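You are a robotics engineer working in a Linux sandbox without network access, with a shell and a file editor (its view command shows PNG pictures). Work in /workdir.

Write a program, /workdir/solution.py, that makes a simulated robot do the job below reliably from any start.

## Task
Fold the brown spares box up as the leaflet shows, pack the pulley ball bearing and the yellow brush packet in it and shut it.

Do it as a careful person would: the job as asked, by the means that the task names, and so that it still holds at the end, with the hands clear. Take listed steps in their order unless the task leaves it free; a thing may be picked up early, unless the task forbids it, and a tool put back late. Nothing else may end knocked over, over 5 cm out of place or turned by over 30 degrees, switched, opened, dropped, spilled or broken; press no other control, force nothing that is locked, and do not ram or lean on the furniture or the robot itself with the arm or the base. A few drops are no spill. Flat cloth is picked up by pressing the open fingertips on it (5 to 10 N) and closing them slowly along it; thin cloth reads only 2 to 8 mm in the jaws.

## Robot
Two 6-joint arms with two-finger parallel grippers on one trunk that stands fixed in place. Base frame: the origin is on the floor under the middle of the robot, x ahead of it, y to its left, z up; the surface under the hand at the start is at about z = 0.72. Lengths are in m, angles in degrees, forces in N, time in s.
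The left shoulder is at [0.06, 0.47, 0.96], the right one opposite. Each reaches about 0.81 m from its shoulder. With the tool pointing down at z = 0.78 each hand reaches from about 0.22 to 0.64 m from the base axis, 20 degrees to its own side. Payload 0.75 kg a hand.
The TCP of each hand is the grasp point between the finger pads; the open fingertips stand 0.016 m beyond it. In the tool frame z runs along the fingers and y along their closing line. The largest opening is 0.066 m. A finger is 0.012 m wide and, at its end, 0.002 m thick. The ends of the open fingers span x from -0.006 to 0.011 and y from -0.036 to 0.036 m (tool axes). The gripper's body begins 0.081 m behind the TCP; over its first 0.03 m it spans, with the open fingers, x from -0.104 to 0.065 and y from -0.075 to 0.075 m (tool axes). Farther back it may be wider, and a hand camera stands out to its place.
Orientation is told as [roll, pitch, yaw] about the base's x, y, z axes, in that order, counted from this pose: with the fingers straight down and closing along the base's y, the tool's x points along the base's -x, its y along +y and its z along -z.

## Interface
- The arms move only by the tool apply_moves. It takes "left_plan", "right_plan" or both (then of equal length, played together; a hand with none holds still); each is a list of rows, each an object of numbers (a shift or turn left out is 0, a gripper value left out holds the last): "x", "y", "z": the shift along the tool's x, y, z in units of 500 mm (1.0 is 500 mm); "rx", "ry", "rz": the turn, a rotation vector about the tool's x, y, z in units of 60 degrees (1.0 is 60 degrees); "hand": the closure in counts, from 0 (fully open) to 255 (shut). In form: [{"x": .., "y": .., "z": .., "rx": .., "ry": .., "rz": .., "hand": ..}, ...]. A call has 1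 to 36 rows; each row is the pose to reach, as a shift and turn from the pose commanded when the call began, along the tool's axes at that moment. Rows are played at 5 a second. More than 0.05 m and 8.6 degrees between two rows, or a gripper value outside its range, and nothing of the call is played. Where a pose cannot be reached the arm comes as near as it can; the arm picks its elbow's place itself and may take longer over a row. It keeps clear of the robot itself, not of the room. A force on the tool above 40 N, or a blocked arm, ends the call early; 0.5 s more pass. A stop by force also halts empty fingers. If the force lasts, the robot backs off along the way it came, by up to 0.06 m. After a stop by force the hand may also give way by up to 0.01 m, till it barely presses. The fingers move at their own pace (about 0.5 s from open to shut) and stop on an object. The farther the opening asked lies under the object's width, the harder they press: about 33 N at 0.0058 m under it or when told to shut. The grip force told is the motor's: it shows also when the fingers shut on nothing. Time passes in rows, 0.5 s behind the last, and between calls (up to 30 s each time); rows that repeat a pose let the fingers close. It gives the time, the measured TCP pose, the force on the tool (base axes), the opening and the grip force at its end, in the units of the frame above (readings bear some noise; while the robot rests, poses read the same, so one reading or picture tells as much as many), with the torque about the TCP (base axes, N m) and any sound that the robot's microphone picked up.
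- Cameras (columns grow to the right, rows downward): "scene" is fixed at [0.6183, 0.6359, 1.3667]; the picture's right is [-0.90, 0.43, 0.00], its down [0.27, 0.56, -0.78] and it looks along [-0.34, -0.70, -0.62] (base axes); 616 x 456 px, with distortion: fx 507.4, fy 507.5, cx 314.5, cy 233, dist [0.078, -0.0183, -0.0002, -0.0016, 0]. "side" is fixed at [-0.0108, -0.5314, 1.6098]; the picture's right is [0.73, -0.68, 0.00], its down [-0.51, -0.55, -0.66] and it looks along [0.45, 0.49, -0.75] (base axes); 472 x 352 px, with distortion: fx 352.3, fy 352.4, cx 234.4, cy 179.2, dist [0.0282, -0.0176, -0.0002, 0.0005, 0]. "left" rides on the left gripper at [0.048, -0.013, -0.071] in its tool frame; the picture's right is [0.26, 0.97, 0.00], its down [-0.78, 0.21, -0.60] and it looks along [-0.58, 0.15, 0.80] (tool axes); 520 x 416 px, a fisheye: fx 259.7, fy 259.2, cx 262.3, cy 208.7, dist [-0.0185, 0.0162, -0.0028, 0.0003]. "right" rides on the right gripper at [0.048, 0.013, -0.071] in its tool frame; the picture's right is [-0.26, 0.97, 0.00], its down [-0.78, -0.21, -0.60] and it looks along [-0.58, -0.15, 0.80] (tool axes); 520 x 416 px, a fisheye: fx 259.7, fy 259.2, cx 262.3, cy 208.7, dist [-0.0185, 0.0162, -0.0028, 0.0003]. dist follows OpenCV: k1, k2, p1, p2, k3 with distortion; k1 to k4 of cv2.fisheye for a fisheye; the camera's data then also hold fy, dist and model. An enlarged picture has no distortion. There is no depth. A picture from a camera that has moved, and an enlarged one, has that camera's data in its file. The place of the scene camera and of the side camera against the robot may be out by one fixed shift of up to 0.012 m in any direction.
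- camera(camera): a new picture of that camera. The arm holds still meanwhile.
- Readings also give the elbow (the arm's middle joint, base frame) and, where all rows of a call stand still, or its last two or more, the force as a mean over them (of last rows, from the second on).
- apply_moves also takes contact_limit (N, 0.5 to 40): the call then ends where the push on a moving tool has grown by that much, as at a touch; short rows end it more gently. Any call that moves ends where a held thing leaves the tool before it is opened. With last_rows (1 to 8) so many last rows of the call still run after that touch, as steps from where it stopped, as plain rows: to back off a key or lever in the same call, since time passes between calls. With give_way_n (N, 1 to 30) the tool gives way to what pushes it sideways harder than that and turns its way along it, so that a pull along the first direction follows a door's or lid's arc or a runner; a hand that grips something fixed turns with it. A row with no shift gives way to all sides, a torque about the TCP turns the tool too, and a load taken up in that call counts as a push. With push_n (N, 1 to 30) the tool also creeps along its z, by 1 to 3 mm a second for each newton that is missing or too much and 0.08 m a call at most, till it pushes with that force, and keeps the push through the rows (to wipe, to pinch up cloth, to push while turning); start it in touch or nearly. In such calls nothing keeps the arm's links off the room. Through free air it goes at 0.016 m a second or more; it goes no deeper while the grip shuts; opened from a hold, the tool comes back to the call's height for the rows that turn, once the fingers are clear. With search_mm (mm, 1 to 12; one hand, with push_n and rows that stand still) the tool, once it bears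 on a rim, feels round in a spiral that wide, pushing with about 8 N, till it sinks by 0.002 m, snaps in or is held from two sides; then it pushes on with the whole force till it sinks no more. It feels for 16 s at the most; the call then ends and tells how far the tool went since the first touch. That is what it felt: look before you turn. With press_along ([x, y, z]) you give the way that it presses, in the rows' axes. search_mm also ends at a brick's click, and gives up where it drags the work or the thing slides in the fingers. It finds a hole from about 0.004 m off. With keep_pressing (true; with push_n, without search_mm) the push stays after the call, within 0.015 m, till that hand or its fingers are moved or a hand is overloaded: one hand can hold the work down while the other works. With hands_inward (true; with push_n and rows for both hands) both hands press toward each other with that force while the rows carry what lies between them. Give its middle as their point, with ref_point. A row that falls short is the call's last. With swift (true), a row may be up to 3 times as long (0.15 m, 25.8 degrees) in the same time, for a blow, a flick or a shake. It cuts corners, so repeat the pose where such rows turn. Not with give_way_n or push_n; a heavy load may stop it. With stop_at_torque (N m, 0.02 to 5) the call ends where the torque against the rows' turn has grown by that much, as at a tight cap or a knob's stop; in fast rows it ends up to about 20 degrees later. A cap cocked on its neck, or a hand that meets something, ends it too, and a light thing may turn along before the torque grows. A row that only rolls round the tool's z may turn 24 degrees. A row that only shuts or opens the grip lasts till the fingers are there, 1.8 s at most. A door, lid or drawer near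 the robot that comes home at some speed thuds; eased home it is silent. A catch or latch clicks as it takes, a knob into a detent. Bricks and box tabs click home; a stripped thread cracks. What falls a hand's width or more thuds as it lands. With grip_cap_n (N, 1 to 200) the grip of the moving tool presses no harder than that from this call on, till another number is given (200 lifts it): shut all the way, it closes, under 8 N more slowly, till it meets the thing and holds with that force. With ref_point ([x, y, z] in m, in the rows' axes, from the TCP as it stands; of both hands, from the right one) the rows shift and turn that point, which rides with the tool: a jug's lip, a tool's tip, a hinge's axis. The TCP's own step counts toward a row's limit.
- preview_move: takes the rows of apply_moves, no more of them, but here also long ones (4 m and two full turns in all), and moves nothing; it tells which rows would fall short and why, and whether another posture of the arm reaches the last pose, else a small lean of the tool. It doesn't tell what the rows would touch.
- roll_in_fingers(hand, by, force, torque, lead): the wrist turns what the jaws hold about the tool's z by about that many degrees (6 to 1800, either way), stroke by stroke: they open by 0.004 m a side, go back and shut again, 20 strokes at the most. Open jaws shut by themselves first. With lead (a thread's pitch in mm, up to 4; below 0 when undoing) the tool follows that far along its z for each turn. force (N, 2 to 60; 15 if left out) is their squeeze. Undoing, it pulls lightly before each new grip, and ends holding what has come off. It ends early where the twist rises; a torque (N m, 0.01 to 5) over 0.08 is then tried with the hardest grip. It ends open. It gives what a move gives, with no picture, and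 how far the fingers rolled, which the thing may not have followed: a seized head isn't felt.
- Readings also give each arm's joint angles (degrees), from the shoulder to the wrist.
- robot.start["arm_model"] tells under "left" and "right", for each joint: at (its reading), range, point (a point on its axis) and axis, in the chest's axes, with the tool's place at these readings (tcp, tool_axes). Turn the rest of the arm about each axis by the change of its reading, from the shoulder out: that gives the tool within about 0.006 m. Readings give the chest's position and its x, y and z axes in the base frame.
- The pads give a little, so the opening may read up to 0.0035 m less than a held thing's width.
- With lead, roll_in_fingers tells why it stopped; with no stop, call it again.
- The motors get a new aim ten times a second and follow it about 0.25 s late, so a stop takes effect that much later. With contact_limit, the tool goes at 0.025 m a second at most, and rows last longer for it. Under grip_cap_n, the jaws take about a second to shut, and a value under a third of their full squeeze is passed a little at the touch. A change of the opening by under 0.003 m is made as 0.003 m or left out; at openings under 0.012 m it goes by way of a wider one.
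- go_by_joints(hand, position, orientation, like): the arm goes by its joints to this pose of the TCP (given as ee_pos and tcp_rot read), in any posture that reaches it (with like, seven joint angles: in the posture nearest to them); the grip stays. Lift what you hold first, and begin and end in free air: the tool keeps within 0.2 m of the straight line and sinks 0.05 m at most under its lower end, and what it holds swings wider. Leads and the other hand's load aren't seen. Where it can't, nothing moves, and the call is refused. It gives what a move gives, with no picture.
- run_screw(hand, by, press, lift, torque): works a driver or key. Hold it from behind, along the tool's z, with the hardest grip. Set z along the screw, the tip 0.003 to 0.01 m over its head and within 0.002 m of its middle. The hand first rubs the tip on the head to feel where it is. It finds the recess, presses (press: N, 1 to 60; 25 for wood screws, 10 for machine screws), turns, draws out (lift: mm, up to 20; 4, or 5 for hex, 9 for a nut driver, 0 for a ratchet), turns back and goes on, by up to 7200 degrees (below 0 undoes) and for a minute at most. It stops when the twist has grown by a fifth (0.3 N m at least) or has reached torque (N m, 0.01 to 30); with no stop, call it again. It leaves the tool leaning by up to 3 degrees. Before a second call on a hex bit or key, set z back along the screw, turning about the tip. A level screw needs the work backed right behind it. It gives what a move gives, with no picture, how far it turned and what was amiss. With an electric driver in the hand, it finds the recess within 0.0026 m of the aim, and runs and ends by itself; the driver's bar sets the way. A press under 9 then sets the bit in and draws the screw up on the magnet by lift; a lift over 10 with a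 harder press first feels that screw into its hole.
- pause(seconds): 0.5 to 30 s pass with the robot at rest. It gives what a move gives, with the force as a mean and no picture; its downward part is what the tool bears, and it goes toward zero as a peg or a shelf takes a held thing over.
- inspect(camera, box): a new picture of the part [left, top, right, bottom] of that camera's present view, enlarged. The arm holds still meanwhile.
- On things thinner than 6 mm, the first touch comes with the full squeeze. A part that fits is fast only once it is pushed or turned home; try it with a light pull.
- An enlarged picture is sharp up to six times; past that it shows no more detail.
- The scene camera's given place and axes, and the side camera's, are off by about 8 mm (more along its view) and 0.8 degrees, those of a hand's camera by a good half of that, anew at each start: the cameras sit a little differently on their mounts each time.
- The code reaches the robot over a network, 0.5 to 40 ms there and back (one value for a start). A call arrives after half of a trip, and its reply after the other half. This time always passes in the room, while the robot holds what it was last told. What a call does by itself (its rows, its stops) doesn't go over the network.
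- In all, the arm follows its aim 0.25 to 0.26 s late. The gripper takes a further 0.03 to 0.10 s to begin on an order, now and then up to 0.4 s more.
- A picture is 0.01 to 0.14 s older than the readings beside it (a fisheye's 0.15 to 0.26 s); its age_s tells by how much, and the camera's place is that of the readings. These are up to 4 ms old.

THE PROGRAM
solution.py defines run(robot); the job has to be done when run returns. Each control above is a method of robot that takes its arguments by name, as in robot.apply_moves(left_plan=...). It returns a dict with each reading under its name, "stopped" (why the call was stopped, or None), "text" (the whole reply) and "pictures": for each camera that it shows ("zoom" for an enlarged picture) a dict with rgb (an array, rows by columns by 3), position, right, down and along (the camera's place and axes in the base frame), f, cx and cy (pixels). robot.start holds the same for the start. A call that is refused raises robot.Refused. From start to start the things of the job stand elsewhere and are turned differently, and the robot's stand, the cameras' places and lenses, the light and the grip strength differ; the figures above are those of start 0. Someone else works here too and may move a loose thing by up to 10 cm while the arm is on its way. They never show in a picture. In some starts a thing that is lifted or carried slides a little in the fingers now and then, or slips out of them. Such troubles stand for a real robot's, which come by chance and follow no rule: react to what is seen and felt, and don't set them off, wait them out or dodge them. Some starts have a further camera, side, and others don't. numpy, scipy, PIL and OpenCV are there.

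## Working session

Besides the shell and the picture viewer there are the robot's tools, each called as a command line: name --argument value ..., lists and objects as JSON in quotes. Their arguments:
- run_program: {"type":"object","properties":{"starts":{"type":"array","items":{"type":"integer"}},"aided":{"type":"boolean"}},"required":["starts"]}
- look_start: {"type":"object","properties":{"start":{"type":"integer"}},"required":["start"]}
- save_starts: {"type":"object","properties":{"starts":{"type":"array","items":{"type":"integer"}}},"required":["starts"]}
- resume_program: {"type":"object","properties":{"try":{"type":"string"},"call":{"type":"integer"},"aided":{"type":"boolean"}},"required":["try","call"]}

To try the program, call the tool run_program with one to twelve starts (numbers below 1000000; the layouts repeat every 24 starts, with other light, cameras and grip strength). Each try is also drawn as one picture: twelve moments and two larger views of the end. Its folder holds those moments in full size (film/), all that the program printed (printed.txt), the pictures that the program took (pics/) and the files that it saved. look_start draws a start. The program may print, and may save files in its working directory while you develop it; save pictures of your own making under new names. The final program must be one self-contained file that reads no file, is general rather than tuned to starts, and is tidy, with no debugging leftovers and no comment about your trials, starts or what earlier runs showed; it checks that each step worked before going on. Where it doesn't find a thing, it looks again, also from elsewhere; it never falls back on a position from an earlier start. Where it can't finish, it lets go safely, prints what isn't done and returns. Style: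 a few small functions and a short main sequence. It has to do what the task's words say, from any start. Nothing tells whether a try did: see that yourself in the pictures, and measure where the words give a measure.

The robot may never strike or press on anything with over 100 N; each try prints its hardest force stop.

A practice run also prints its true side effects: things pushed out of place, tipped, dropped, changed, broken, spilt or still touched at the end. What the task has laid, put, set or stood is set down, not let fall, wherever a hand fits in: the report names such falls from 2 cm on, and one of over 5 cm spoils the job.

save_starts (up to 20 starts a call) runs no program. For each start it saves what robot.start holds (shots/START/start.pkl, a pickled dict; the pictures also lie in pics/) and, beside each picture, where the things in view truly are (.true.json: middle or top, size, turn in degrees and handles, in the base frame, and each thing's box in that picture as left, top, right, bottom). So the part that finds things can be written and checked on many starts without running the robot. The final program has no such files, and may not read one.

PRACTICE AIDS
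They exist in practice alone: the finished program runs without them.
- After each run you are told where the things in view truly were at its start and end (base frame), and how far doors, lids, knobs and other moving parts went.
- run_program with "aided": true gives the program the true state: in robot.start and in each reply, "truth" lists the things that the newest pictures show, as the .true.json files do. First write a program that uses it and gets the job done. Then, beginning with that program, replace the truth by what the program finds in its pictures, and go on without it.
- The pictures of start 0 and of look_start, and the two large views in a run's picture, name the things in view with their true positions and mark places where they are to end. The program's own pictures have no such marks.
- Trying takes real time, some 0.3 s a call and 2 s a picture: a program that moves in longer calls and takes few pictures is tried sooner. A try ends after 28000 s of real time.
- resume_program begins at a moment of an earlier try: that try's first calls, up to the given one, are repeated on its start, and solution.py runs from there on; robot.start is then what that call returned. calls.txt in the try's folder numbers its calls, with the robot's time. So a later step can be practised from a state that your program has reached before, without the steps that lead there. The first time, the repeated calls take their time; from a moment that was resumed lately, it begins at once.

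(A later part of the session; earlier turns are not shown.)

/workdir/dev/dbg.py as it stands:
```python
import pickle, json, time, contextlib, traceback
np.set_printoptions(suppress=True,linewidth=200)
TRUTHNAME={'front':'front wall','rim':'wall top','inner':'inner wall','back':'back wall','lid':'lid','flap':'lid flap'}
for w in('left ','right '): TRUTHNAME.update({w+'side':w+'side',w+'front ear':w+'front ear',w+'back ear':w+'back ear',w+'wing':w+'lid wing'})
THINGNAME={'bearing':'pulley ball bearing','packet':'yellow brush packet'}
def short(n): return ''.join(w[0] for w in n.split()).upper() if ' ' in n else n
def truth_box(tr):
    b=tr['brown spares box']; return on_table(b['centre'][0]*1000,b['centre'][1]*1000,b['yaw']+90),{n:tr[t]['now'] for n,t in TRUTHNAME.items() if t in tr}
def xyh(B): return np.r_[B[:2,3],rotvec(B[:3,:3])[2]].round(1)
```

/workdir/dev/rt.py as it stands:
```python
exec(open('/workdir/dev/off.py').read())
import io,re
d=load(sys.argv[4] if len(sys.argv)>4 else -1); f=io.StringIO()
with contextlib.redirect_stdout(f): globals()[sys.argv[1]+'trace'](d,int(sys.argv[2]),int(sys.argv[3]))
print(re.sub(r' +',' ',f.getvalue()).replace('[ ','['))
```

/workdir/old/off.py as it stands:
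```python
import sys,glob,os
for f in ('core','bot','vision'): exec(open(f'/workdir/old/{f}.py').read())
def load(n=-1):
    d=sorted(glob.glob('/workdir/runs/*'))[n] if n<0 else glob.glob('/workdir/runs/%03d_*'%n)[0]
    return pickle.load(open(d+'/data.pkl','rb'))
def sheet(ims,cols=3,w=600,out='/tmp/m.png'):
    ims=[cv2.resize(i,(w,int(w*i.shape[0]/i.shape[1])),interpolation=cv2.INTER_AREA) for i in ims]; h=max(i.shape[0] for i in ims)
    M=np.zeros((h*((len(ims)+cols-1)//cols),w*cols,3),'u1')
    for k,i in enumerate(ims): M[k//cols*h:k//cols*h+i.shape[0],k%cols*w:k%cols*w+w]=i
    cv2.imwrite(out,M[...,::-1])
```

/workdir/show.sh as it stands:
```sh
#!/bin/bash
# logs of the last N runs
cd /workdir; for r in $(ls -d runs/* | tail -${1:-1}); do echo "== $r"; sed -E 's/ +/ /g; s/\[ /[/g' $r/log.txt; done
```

resume_program --try "058_start21" --call 267 --aided true

```text
start 21: the program ran to its end; ended at 642 s after 33 calls; force stops 0; side effects: none; picture: runs/059_start21/film.png
truly, at the start (base frame, m): brown spares box middle [0.377, 0.069, 0.721], turned -61.0 degrees; pulley ball bearing middle [0.311, 0.265, 0.731], turned -132.0 degrees; brown spares box inside top [0.379, 0.07, 0.723], turned -61.0 degrees; yellow brush packet middle [0.549, -0.236, 0.731], turned -103.0 degrees; brown spares box left back ear middle [0.399, 0.196, 0.721], turned to 0.0 degrees (shut 90.0, open 0.0); brown spares box left side middle [0.328, 0.158, 0.721], turned to 0.0 degrees (shut 90.0, open 0.0); brown spares box left lid wing middle [0.473, 0.226, 0.721], turned to 0.0 degrees (shut 90.0, open 0.0); brown spares box back wall middle [0.448, 0.108, 0.721], turned to -0.0 degrees (shut 90.0, open 0.0); brown spares box left front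 ear middle [0.256, 0.118, 0.721], turned to -0.0 degrees (shut 90.0, open 0.0); brown spares box lid middle [0.515, 0.144, 0.721], turned to -0.0 degrees (shut 90.0, open 0.0); brown spares box front wall middle [0.306, 0.03, 0.721], turned to -0.0 degrees (shut 90.0, open 0.0); brown spares box wall top middle [0.286, 0.019, 0.721], turned to -0.0 degrees (shut 90.0, open 0.0); brown spares box lid flap middle [0.578, 0.179, 0.721], turned to 0.0 degrees (shut 90.0, open 0.0); brown spares box right back ear middle [0.496, 0.019, 0.721], turned to 0.0 degrees (shut 90.0, open 0.0); brown spares box inner wall middle [0.266, 0.008, 0.721], turned to 0.0 degrees (shut 90.0, open 0.0); brown spares box right side middle [0.426, -0.02, 0.721], turned to 0.0 degrees (shut 90.0, open 0.0)
truly, at the end (base frame, m): brown spares box middle [0.341, 0.015, 0.721], turned -1.0 degrees; pulley ball bearing middle [0.309, 0.372, 0.731], turned -136.0 degrees; brown spares box inside top [0.341, 0.017, 0.723], turned -1.0 degrees; yellow brush packet middle [0.549, -0.236, 0.731], turned -103.0 degrees; brown spares box lid flap middle [0.345, 0.244, 0.722], turned to -0.0 degrees (shut 90.0, open 0.0); brown spares box lid middle [0.343, 0.173, 0.722], turned to -0.1 degrees (shut 90.0, open 0.0); brown spares box right lid wing middle [0.435, 0.173, 0.722], turned to 0.1 degrees (shut 90.0, open 0.0); brown spares box left lid wing middle [0.252, 0.176, 0.722], turned to 0.0 degrees (shut 90.0, open 0.0); brown spares box back wall middle [0.342, 0.097, 0.722], turned to 0.1 degrees (shut 90.0, open 0.0); brown spares box right back ear middle [0.402, 0.074, 0.741], turned to 85.1 degrees (shut 90.0, open 0.0); brown spares box left back ear middle [0.282, 0.076, 0.741],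 turned to 85.2 degrees (shut 90.0, open 0.0); brown spares box wall top middle [0.34, -0.043, 0.761], turned to 79.2 degrees (shut 90.0, open 0.0); brown spares box front wall middle [0.34, -0.047, 0.741], turned to 89.3 degrees (shut 90.0, open 0.0); brown spares box inner wall middle [0.34, -0.039, 0.743], turned to 99.6 degrees (shut 90.0, open 0.0); brown spares box right front ear middle [0.397, -0.044, 0.742], turned to 89.5 degrees (shut 90.0, open 0.0); brown spares box left front ear middle [0.282, -0.042, 0.742], turned to 89.5 degrees (shut 90.0, open 0.0)
truly, parts that move: brown spares box left back ear turns from 90 (shut) to 0 (open) degrees: 0 at the start, -27.9 to 150.2 on the way, 85.2 at the end; brown spares box left side turns from 90 (shut) to 0 (open) degrees: 0 at the start, 0 to 146.1 on the way, 88.4 at the end; brown spares box left lid wing turns from 90 (shut) to 0 (open) degrees: 0 at the start, 0 to 0 on the way, 0 at the end; brown spares box back wall turns from 90 (shut) to 0 (open) degrees: -0 at the start, -0.1 to 0.9 on the way, 0.1 at the end; brown spares box left front ear turns from 90 (shut) to 0 (open) degrees: -0 at the start, -27.9 to 150.3 on the way, 89.5 at the end; brown spares box lid turns from 90 (shut) to 0 (open) degrees: -0 at the start, -0.1 to 0.4 on the way, -0.1 at the end; brown spares box front wall turns from 90 (shut) to 0 (open) degrees: -0 at the start, -0.1 to 91.9 on the way, 89.3 at the end; brown spares box wall top turns from 90 (shut) to 0 (open) degrees: -0 at the start, -0 to 98.2 on the way, 79.2 at the end
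```

```bash
cd /workdir; ./show.sh 1 | cut -c1-150 | head -20; python dev/rt.py roll 270 298
```

```text
== runs/059_start21
STEP 9 roll the inner wall in call 267 t=580
 * call 291 heard click, click
 #299 look [341.9 20.1 89.5] off [0.9 5.1 0.5] pur 0.99 front=88(89) rim=80(79) inner=99(100)
Not done fold up the flap
calls 300 sim 642 real 82 cpu 2 20:40:08
END front=89 rim=79 inner=100 back=0 lid=-0 flap=-0 LS=88 LFE=90 LBE=85 LW=0 RS=88 RFE=90 RBE=85 RW=0
270 lead [76 34] [73 36] trail [134 18] F [-1 4] op60 | 40 12 2 ear 90 hinge [34 32] edge [56 62] [339 16 89] t 0 
271 lead [45 46] [45 48] trail [98 18] F [-1 4] op60 | 46 14 3 ear 90 hinge [31 35] edge [48 67] [339 16 89] t 0 
272 lead [13 64] [12 68] trail [57 24] F [1 3] op60 | 70 15 3 ear 90 hinge [14 45] edge [15 82] [339 15 89] t 0 
273 lead [-16 74] [-14 75] trail [24 30] F [6 5] op60 | 89 19 5 ear 90 hinge [-2 47] edge [-16 81] [339 15 89] t 0 
274 lead [-29 64] [-28 66] trail [8 23] F [8 8] op55 | 91 36 13 ear 92 hinge [-5 46] edge [-33 70] [339 15 89] t 0 
275 lead [-35 53] [-36 55] trail [3 26] F [6 3] op47 | 91 58 13 ear 96 hinge [-6 44] edge [-41 56] [339 15 89] t 0 
276 lead [-37 41] [-37 43] trail [2 24] F [7 7] op43 | 91 79 14 ear 97 hinge [-7 42] edge [-44 39] [339 15 89] t 0 
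277 lead [-36 33] [-34 33] trail [0 27] F [7 6] op36 | 91 94 14 ear 95 hinge [-7 40] edge [-42 28] [339 15 89] t 0 
278 lead [-33 27] [-29 25] trail [-2 27] F [10 8] op31 | 88 98 25 ear 91 hinge [-6 40] edge [-37 20] [339 15 89] t 0 
279 lead [-26 24] [-24 22] trail [-3 24] F [-4 11] op24 | 89 98 39 ear 91 hinge [-6 40] edge [-31 13] [339 15 89] t 0 
280 lead [-20 24] [-18 23] trail [-4 24] F [-14 -5] op17 | 89 98 58 ear 90 hinge [-6 40] edge [-22 7] [339 15 89] t 0 
281 lead [-20 24] [-18 23] trail [-3 24] F [-13 -7] op17 | 89 98 58 ear 90 hinge [-6 40] edge [-22 7] [339 15 89] t 0 
282 lead [-22 17] [-18 12] trail [-3 17] F [0 12] op19 | 89 98 58 ear 90 hinge [-6 40] edge [-22 7] [340 15 89] t 0 
283 lead [-22 17] [-18 12] trail [-3 17] F [1 13] op18 | 88 96 61 ear 89 hinge [-6 40] edge [-21 7] [340 15 89] t 0 
284 lead [-17 18] [-15 12] trail [-4 18] F [14 9] op13 | 90 73 95 ear 91 hinge [-7 43] edge [-14 7] [340 15 89] t 0 
285 lead [-11 16] [-12 12] trail [-3 16] F [-8 2] op8 | 90 69 111 ear 90 hinge [-6 43] edge [-6 6] [340 16 89] t 0 
286 lead [-17 21] [-16 23] trail [-2 21] F [-4 -7] op16 | 88 71 93 ear 89 hinge [-5 43] edge [-16 8] [340 16 89] t 0 
287 lead [-16 22] [-16 23] trail [-3 22] F [-4 -1] op13 | 89 74 96 ear 89 hinge [-6 43] edge [-13 7] [340 15 89] t 0 
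288 lead [-18 12] [-16 12] trail [-4 11] F [3 7] op14 | 89 74 97 ear 89 hinge [-6 43] edge [-12 7] [340 15 89] t 0 
289 lead [-12 11] [-12 12] trail [-3 11] F [4 7] op8 | 90 70 110 ear 90 hinge [-6 43] edge [-6 6] [340 16 89] t 0 
290 lead [-12 10] [-12 12] trail [-3 10] F [12 3] op8 | 90 79 102 ear 90 hinge [-6 42] edge [-6 5] [340 16 89] t 0 
291 lead [-11 10] [-12 12] trail [-3 10] F [-14 0] op8 | 90 79 101 ear 90 hinge [-6 42] edge [-6 5] [340 16 89] t 0 click, click
292 lead [-22 10] [-23 12] trail [8 10] F [-12 -6] op30 | 89 79 100 ear 90 hinge [-6 42] edge [-7 5] [340 16 89] t 0 
293 lead [-24 62] [-24 62] trail [6 62] F [-1 -6] op30 | 89 79 100 ear 90 hinge [-6 42] edge [-7 5] [341 15 89] t 0 
294 lead [-24 119] [-24 119] trail [7 119] F [-1 -6] op30 | 89 79 100 ear 90 hinge [-6 42] edge [-7 5] [341 15 89] t 0 
295 lead [-16 173] [-17 174] trail [50 173] F [-10 -3] op66 | 89 79 100 ear 90 hinge [-6 42] edge [-7 5] [341 15 89] t 0 
296 lead [-16 173] [-17 174] trail [50 173] F [-11 -2] op66 | 89 79 100 ear 90 hinge [-6 42] edge [-7 5] [341 15 89] t 0 
298 lead [-16 174] [-17 174] trail [50 174] F [-10 -3] op66 | 89 79 100 ear 90 hinge [-6 42] edge [-7 5] [341 15 89] t 0 
```

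```bash
cd /workdir; cat build.sh; wc -l src/*.py; cat src/g_lid.py
```

```text
#!/bin/bash
# build.sh final | build.sh LAST [RUN STEP [exp.py]]
cd /workdir; cat src/*.py > solution.py
[ "$1" = final ] && exit
{ echo; echo "LAST=$1"; [ -n "$2" ] && echo "RESUME=('$2',$3)" || echo "RESUME=None"; cat dev/dbg.py dev/harness.py $4; } >> solution.py
  106 src/a_geom.py
  237 src/b_arm.py
   87 src/c_blank.py
  266 src/d_vision.py
  123 src/e_job.py
  234 src/f_card.py
  113 src/g_lid.py
   72 src/h_things.py
   82 src/i_main.py
 1320 total
# ---------------------------------------------------------------- the lid
# Points are (outwards, up) from the crease between floor and back wall.

BACKING = 3, 27      # where a finger backs the upright back wall


def on_lid(back, lid, along, out):
    return np.add(arc(WALL, back), arc(along, back + lid)) + arc(out, back + lid - 90) + (0, HALF)


def on_flap(lid, flap, along, out):
    return on_lid(90, lid, LID, 0) + arc(along, 90 + lid + flap) + arc(out, lid + flap)


def hold_tray(job, left_goal):
    """Bring the open left hand to a pose, and hold the tray down by its right side with the other."""
    hands = job.hands
    grasp = job.box @ fingertip_at(np.array([-30, -82, 27]), leaning(180, 40, 90))
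    job.arrive({hands.right: up(grasp, 50), hands.left: left_goal}, (30, WIDE))
    pinch(hands, hands.right, grasp)
    hands.move(hands.right, grasp, -12 * Z, least=3)


def release_tray(hands):
    grasp = hands.right.goal
    hands.move(hands.right, grasp, least=2)
    hands.grip(hands.right, 24)
    hands.move(hands.right, grasp @ pose(-60 * Z), step=10)


def raise_lid(job, _):
    """Lift the lid by its leaning flap, far enough for it to keep standing off the table."""
    hands = job.hands
    stroke = Stroke(hands, hands.left, job.box @ pose([61.5, 0, 0]), 0, 40, WIDE)
    hold_tray(job, stroke.at(190, 70))
    stroke.go((180, 20), (168, 8), (160, 8), step=6)
    stroke.go(*[(*on_lid(back, lid, 115, 4), *arc(1.5, back + lid + 80))
                for back, lid in ((3, 2), (8, 6), (18, 12), (34, 20), (50, 28), (66, 36), (80, 42))], step=8)
    hands.wait(1)
    stroke.go(on_lid(60, 32, 115, 4), on_lid(45, 22, 115, 4), on_lid(36, 16, 135, 20), step=10)
    release_tray(hands)
    job.angles.update(back=30, lid=23)


def claw_lid(job, frame):
    """Push the lid over with the left hand's upper finger till its lower one backs the upright back wall."""
    def clear_of_table(back, lid, out):
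        along = next((s for s in range(56, 112, 4) if on_lid(back, lid, s, out)[1] > 56), 112)
        return on_lid(back, lid, along, out)

    back, lid = job.angles["back"], job.angles["lid"]
    stroke = Stroke(job.hands, job.hands.left, frame, 0, 40, WIDE, outer=False)
    hold_tray(job, stroke.at(*on_lid(back, lid, 150, 30)))
    stroke.go(on_lid(back, lid, 110, 30), clear_of_table(back, lid, 15), step=12)
    early = [(back + 4, lid + 2), (max(66, back + 8), min(lid + 6, 42)), (82, min(lid + 10, 42)), (90, 34), (90, 42)]
    for back, lid in early:
        stroke.go((*clear_of_table(back, lid, 3.5), *arc(3, back + lid + 85)), step=6)
    release_tray(job.hands)
    for lid in (50, 58):
        stroke.go((*on_lid(90, lid, 56, 3.5), *arc(2.5, 175 + lid)), step=6)


def claw(hands, frame, lid):
    """The left hand's lower finger, with the hand tilted so that the upper one keeps the lid at an angle."""
    c, s = arc(1, lid)
    return Stroke(hands, hands.left, frame, 0, np.degrees(np.arccos((3 * c - 13.6 * s - 2.5) / WIDE)) - lid, WIDE)


def claw_height(hands):
    return apply(hands.left.pose, FINGERTIP - WIDE / 2 * Y)[2] - TABLE


def tuck_flap(job, frame):
    """Squeeze the springy flap towards the clawing left hand and lead it down behind the front wall."""
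    hands, flap = job.hands, np.clip(job.angles["flap"], 40, 75)
    left, right = hands.left, hands.right
    hook, extra = Stroke(hands, right, frame, 0, -35, 0), 0
    hands.move(right, right.goal @ pose(-60 * Z))
    right.jaws = 0
    hands.move(right, [hook.at(-170, 125), hook.at(*on_flap(57, flap, 30, 25))])
    hands.play({right: hook.line(*on_flap(57, flap, 26, 4), step=6), left: claw(hands, frame, 57).line(*BACKING)})
    for lid, flap in ((57, flap + 12), (57, max(76, flap + 15)), (58, 91), (59, 104), (65, 104), (70, 104), (74.5, 104)):
        point, backer = on_flap(lid, flap, 26, 4), claw(hands, frame, lid)
        for _ in range(3):
            fx, fz = arc((flap - 30) / 12 / np.sin(np.radians(flap)) + extra, lid - 90)
            hands.play({right: hook.line(*point, fx, fz, least=4), left: backer.line(*BACKING, -fx, least=4)})
            short = point[0] - BACKING[0] - (hook.tip() - backer.tip())[0]
            extra += np.clip(short / 4, -1.5, 1.5)
            if abs(short) < 1.5:
                break
    hands.play({left: claw(hands, frame, 80).line(*BACKING, -fx, -6, least=5)})
    if claw_height(hands) > 56:
        raise Trouble("the flap has not gone in behind the front wall")
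    hands.play({right: right.line([hook.at(*point + (-4, 2)), hook.at(*point + (-30, 30))], least=3),
                left: claw(hands, frame, 80).line(*BACKING, -1, -5, least=4)})


def shut_lid(job, _):
    """Close the lid with the left hand, tuck its flap in with the right one, and press it flush."""
    hands, frame = job.hands, job.box @ pose([61.5, 0, 0])
    claw_lid(job, frame)
    tuck_flap(job, frame)
    for lid, force in ((85, 7), (89, 9), (92, 12)):
        presser = claw(hands, frame, lid)
        hands.play({hands.left: presser.line(*BACKING, -1, -force, least=4)})
        if claw_height(hands) < WALL + 3.5:
            break
    hands.wait(3)
    hands.move(hands.left, hands.left.goal, least=3)
    hands.play({hands.left: presser.line(9, 35, step=3) + presser.line(12, 90)})
    job.angles.update(back=88, lid=92, flap=86)
```

```bash
cd /workdir; cat src/b_arm.py src/i_main.py
```

```text
# ---------------------------------------------------------------- arms

JOINTS = [0, 1, 3, 4, 5, 6]                           # the third reading is a dummy
STIFFNESS = np.array([45, 265, 227, 50, 90, 10.0])    # N m / rad
FRICTION = np.array([0.15, 0.82, 0.44, 0.15, 0.22, 0.18])  # lag of a moving joint, degrees
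SAG = np.array([0, 2.3, 1.85, 0, 0, 0]) / 1000        # degrees per mm of lever to the wrist
SINK = np.array([0, 0.55, 0.05, 0, 0, 0])             # how far the joints sink after a stop
WIDE = 66.0
FINGERTIP = np.array([2.0, 0, 16])
HAND_CORNERS = np.array([(x, y, z) for xs, ys, zs in (((-22, 22), (-75, 75), (-111, -81)),
                                                      ((-122, 65), (-25, 25), (-150, -90)))
                         for x in xs for y in ys for z in zs])
PLATFORM = 190, 835                                   # front and top of the robot's own deck
NO_FORCE = np.zeros(3)
PARK = np.array([25, -5, 110, 0, 75, 0.0])


class Arm:
    """One arm: its kinematics, its calibration and what it was last told."""

    def __init__(self, start, name):
        model = start["arm_model"][name]
        chest = from_axes(start["chest position"], start["chest axes"])
        self.name, self.side = name, 1 if name == "left" else -1
        self.zero = np.array(model["at"])[JOINTS]
        self.limits = np.array(model["range"])[JOINTS].T
        self.points = apply(chest, 1000 * np.array(model["point"])[JOINTS])
        self.axes = [chest[:3, :3] @ unit(model["axis"][j]) for j in JOINTS]
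        self.tool = chest @ from_axes(model["tcp"], model["tool_axes"])
        self.offset = np.zeros(6)      # true joint angles less their readings
        self.mount = np.eye(4)         # true camera pose in the frame of the reported one
        self.unsure = True             # of the pose that the motors hold
        self.read(start)
        self.camera = inv(self.reported) @ camera_pose(start["pictures"][name])
        self.reset(self.reported)

    def chain(self, q):
        """Tool pose, and point and axis of each joint, at the angles q."""
        T, points, axes = np.eye(4), [], []
        for point, axis, turn in zip(self.points, self.axes, q - self.zero):
            points.append(apply(T, point))
            axes.append(T[:3, :3] @ axis)
            T = T @ about(point, axis, turn)
        return T @ self.tool, np.array(points), np.array(axes)

    def forward(self, q):
        return self.chain(np.asarray(q, float))[0]

    def eye(self, readings):
        """The true pose of the hand's camera."""
        return self.forward(readings + self.offset) @ self.camera @ self.mount

    def solve(self, T, q):
        """Joint angles for the pose T, found from the guess q, and the miss in mm."""
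        weight = np.array([1, 1, 1, 3.5, 3.5, 3.5])
        for _ in range(50):
            F, points, axes = self.chain(q)
            miss = gap(F, T) * weight
            if np.linalg.norm(miss) < 0.02:
                break
            J = np.c_[np.radians(np.cross(axes, F[:3, 3] - points)), axes] * weight
            step = np.linalg.solve(J @ J.T + 0.003 * np.eye(6), J @ miss)
            q = np.clip(q + step * min(1, 20 / np.abs(step).max()), *self.limits)
        return q, np.linalg.norm(miss)

    def posture(self, T):
        """The least twisted joint angles that reach T, or None."""
        found = [self.solve(T, np.array([50.0, 35, 85, roll, pitch, spin]))
                 for roll, pitch in ((0, 45), (80, 45), (-80, 45), (0, -45)) for spin in (-90, 90)]
        found = [q for q, miss in found if miss < 0.5]
        return min(found, key=lambda q: 1.3 * abs(q[3]) + 0.3 * abs(q[5]) + 60 * (q[4] < 0), default=None)

    def ease(self, poses, room):
        """The least margin, in about degrees, that the arm keeps on its way through the poses.

        room is a map of the distance to whatever stands on the table."""
        q, margins = self.posture(poses[0]), []
        for T in poses if q is not None else ():
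            q, miss = self.solve(T, q)
            x, _, z = (corners := apply(T, HAND_CORNERS)).T
            deck = np.maximum(x - PLATFORM[0], z - PLATFORM[1]).min()
            clear = (read_map(room, corners) + 0.2 * (z - TABLE)).min()
            margins += [*(q - self.limits[0]), *(self.limits[1] - q), abs(q[4]) - 10, (q[2] - 40) / 2,
                        deck / 2, clear / 3, 50 - 50 * miss]
        return min(margins, default=-999)

    def read(self, reply):
        R = Rotation.from_euler("xyz", reply[self.name + "_tcp_rot"], degrees=True).as_matrix()
        self.reported = pose(1000 * np.array(reply[self.name + "_ee_pos"]), R @ DOWN)
        self.angles = np.array(reply[self.name + "_joint angles"])[JOINTS]
        self.opening = 1000 * reply[self.name + "_opening"]

    @property
    def pose(self):
        """Where the tool truly is."""
        return self.forward(self.angles + self.offset)

    def reset(self, sent):
        """Start planning afresh from the readings; sent is the pose that the motors hold."""
        self.sent, self.goal_q, self.goal = sent, self.angles + self.offset, self.pose
        self.drift, self.force, self.jaws = np.zeros(6), NO_FORCE, self.opening

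    def command(self, q, force):
        """The pose to send so that the soft joints come to q while the fingertips exert force."""
        self.drift = np.clip(self.drift + (q - self.goal_q) / 0.12, -1, 1)
        self.goal_q, self.force = q, force
        self.goal, points, axes = self.chain(q)
        torque = np.cross(axes, apply(self.goal, FINGERTIP) - points) @ force / 1000
        sag = SAG * (np.cross(axes, points[4] - points) @ -Z)
        give = np.degrees(torque / STIFFNESS) + FRICTION * self.drift - sag
        return self.forward(q - self.offset + give)

    def line(self, targets, force=NO_FORCE, step=20, turn=6, least=1):
        """Commands for straight moves through the targets, with the force ramped over the first."""
        commands = []
        for target in np.reshape(targets, (-1, 4, 4)):
            begin, force_before = self.goal, self.force
            d = gap(begin, target)
            n = int(max(least, np.ceil(np.linalg.norm(d[:3]) / step), np.ceil(np.linalg.norm(d[3:]) / turn)))
            for share in np.arange(1, n + 1) / n:
                q, miss = self.solve(nudged(begin, d * share), self.goal_q)
                if miss > 4:
                    raise Trouble(f"the {self.name} arm cannot reach {target[:3, 3].round()}")
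                commands.append(self.command(q, force_before + (force - force_before) * share))
        return commands

    def raised(self, q, height):
        """Joint angles like q, but with the tool at least at a height above the table."""
        T = self.forward(q)
        return self.solve(up(T, max(0, TABLE + height - T[2, 3])), q)[0]

    def swing(self, q):
        """Commands for a move through free air, straight in the joints."""
        begin, share = self.goal_q, np.linspace(0, 1, 9)
        path = [self.forward(begin + (q - begin) * s) for s in share]
        steps = np.array([gap(a, b) for a, b in zip(path, path[1:])]).reshape(-1, 2, 3)
        n = int(0.99 + max(8 * (np.linalg.norm(steps, axis=2) / [30, 6.5]).max(), np.abs(q - begin).max() / 10))
        return [self.command(begin + (q - begin) * (i + 1) / n, NO_FORCE) for i in range(n)]


def short_steps(begin, poses):
    """The poses, with more put in between wherever one row could not make the step."""
    rows = []
    for a, b in zip([begin, *poses], poses):
        d = gap(a, b)
        rows += between(a, b, 2 + int(max(np.linalg.norm(d[:3]) / 45, np.linalg.norm(d[3:]) / 8.3)))[1:]
    return rows


class Hands:
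    """The two arms and the calls that move them."""

    def __init__(self, robot):
        self.robot, self.clicks = robot, 0
        self.left, self.right = self.arms = Arm(robot.start, "left"), Arm(robot.start, "right")

    def other(self, arm):
        return self.left if arm is self.right else self.right

    def wait(self, seconds):
        if seconds:
            self.take(self.robot.pause(seconds=seconds))

    def take(self, reply):
        self.clicks += (reply.get("heard") or "").count("click")
        for arm in self.arms:
            arm.read(reply)
        return reply

    def jump(self, arm, q):
        """Go to the joint angles q with the robot's own planner; this also fixes the commanded pose."""
        T = arm.forward(q - arm.offset)
        rpy = Rotation.from_matrix(T[:3, :3] @ DOWN).as_euler("xyz", degrees=True)
        self.take(self.robot.go_by_joints(hand=arm.name, position=(T[:3, 3] / 1000).tolist(),
                                          orientation=rpy.tolist(), like=np.insert(q, 2, 0).tolist()))
        arm.reset(T)
        arm.unsure = False

    def play(self, commands, carrying=False, **options):
        """Play lists of commanded poses, given per arm, together."""
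        while any(commands.values()):
            commands = {arm: short_steps(arm.sent, poses or [arm.sent]) for arm, poses in commands.items()}
            count, plans = min(36, max(map(len, commands.values()))), {}
            for arm, poses in commands.items():
                poses += poses[-1:] * (count - len(poses))
                steps = [gap(np.eye(4), inv(arm.sent) @ T) / [500, 500, 500, 60, 60, 60] for T in poses[:count]]
                closure = float(np.clip(255 * (1 - arm.jaws / WIDE), 0, 255))
                plans[arm.name + "_plan"] = [dict(zip(("x", "y", "z", "rx", "ry", "rz"), s.tolist()), hand=closure)
                                             for s in steps]
                arm.sent = poses[count - 1]
            stopped = self.take(self.robot.apply_moves(**plans, **options))["stopped"]
            if stopped:
                count = int(re.search(r"row (\d+)|$", stopped)[1] or count) - 1
                for arm in self.arms:
                    commands.setdefault(arm, [arm.sent] * (count + 1))
                    arm.sent, arm.unsure = arm.forward(arm.angles - SINK), True
                if carrying or "left the tool" not in stopped:     # card may give way between the jaws
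                    for arm in self.arms:
                        arm.reset(arm.sent)
                    raise Trouble(stopped)
            commands = {arm: poses[count:] for arm, poses in commands.items()}

    def move(self, arm, targets, force=NO_FORCE, carrying=False, **pace):
        self.play({arm: arm.line(targets, force, **pace)}, carrying)

    def grip(self, arm, opening, cap=200):
        arm.jaws = opening
        self.play({arm: [arm.sent] * 4}, grip_cap_n=cap)

    def picture(self, arm):
        """A picture from the hand's camera, with the joint readings that go with it."""
        self.wait(0.5)
        picture = self.robot.camera(camera=arm.name)["pictures"][arm.name]
        readings = arm.solve(camera_pose(picture) @ inv(arm.camera), arm.angles)[0]
        return dict(without_fingers(picture, arm), arm=arm, readings=readings)

    def back_off(self):
        """Stop pushing, let go and draw both hands back from whatever they touch."""
        for arm in self.arms:
            arm.reset(arm.sent)
        for wider, back, lift in ((0, 0, 0), (20, 0, 0), (0, 25, 10), (0, 0, 40)):
            commands = {}
            for arm in self.arms:
                arm.jaws = min(WIDE, arm.jaws + wider * (arm.jaws > 0.6))
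                q = arm.solve(up(arm.goal @ pose(-back * Z), lift), arm.goal_q)[0]
                commands[arm] = arm.swing(q) + 2 * [arm.command(q, NO_FORCE)]
            try:
                self.play(commands)
            except (Trouble, self.robot.Refused) as trouble:
                print("While backing off:", trouble)


def fingertip_at(point, R, finger=0, opening=0):
    """Tool pose that puts a fingertip at point; finger is +1 or -1 for one jaw, 0 for the middle."""
    return pose(point - R @ (FINGERTIP + finger * opening / 2 * Y), R)


# ---------------------------------------------------------------- the job

def is_folded(job, name):
    return job.angles.get(name, 0) > {"flap": 32, "left wing": 89, "right wing": 89}.get(name, 76)


def is_bent(job, name):
    return job.angles.get(name, 0) > 22 and edge_height(job, name) > 45


def is_rolled(job, _):
    return job.locked and job.angles["front"] > 78 and job.angles["rim"] + job.angles["inner"] > 140


def is_raised(job, _):
    return job.angles.get("back", 0) + job.angles.get("lid", 0) > 38


def is_shut(job, _):
    return job.angles["back"] > 78 and job.angles["back"] + job.angles["lid"] > 171


# place: where the box stands for the step; creases: those that the step may move
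Step = namedtuple("Step", "what place act done subject creases", defaults=[()])
SIDES_PLACE, EARS_PLACE, FRONT_PLACE = on_table(320, 10, 0), on_table(385, 0, 90), on_table(335, 20, 90)
FLAP_PLACE, WINGS_PLACE, LID_PLACE = on_table(335, -25, 85), on_table(275, 80, -12), on_table(305, 0, 80)
STEPS = [
    *[Step(f"set the {thing.name} aside", None, set_aside, is_aside, thing) for thing in (BEARING, PACKET)],
    *[Step(f"fold up the {s} side", SIDES_PLACE, fold_panel, is_folded, f"{s} side",
           (f"{s} side", f"{s} front ear", f"{s} back ear")) for s in ("left", "right")],
    *[Step(f"fold in the {s} {end} ear", place, fold_ear, is_folded, f"{s} {end} ear", (f"{s} {end} ear",))
      for s, place in (("left", EARS_PLACE), ("right", FRONT_PLACE)) for end in ("front", "back")],
    Step("fold up the front wall", FRONT_PLACE, fold_panel, is_bent, "front", ("front", "rim", "inner")),
    Step("roll the inner wall in", FRONT_PLACE, roll_wall, is_rolled, "inner", ("front", "rim", "inner")),
    Step("fold up the flap", FLAP_PLACE, fold_panel, is_folded, "flap", ("flap",)),
    *[Step(f"fold up the {s} wing", WINGS_PLACE, fold_panel, is_folded, f"{s} wing", (f"{s} wing",))
      for s in ("right", "left")],
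    *[Step(f"pack the {thing.name}", WINGS_PLACE, pack, is_packed, thing) for thing in (BEARING, PACKET)],
    Step("raise the lid", LID_PLACE, raise_lid, is_raised, "lid", ("back", "lid")),
    Step("shut the lid", LID_PLACE, shut_lid, is_shut, "lid", ("back", "lid", "flap"))]


def tried(job, action):
    """Whether an action ran to its end; if not, the hands have backed off."""
    try:
        action()
        return True
    except (Trouble, job.hands.robot.Refused) as trouble:
        print("Trouble:", trouble)
        job.hands.back_off()
        return False


def accomplish(job, step):
    """Do a step and look at what came of it, again if need be; tells whether it is done."""
    def act():
        if step.place is not None:
            bring_box(job, step.place)
        step.act(job, step.subject)

    def check():
        if step.place is not None:
            job.look(step.creases)
        if isinstance(step.subject, Thing):
            job.find(step.subject)

    for _ in range(7):
        if step.done(job, step.subject):
            return True
        tried(job, act)
        if not (tried(job, check) or tried(job, check)):
            return False
    return step.done(job, step.subject)


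def run(robot):
    job, todo = Job(robot), list(STEPS)
    if tried(job, job.survey) or tried(job, job.survey):
        while todo and accomplish(job, todo[0]):
            del todo[0]
    tried(job, lambda: job.arrive({}))
    print("Not done: " + ", ".join(step.what for step in todo) if todo else "The box is folded, packed and shut.")
```

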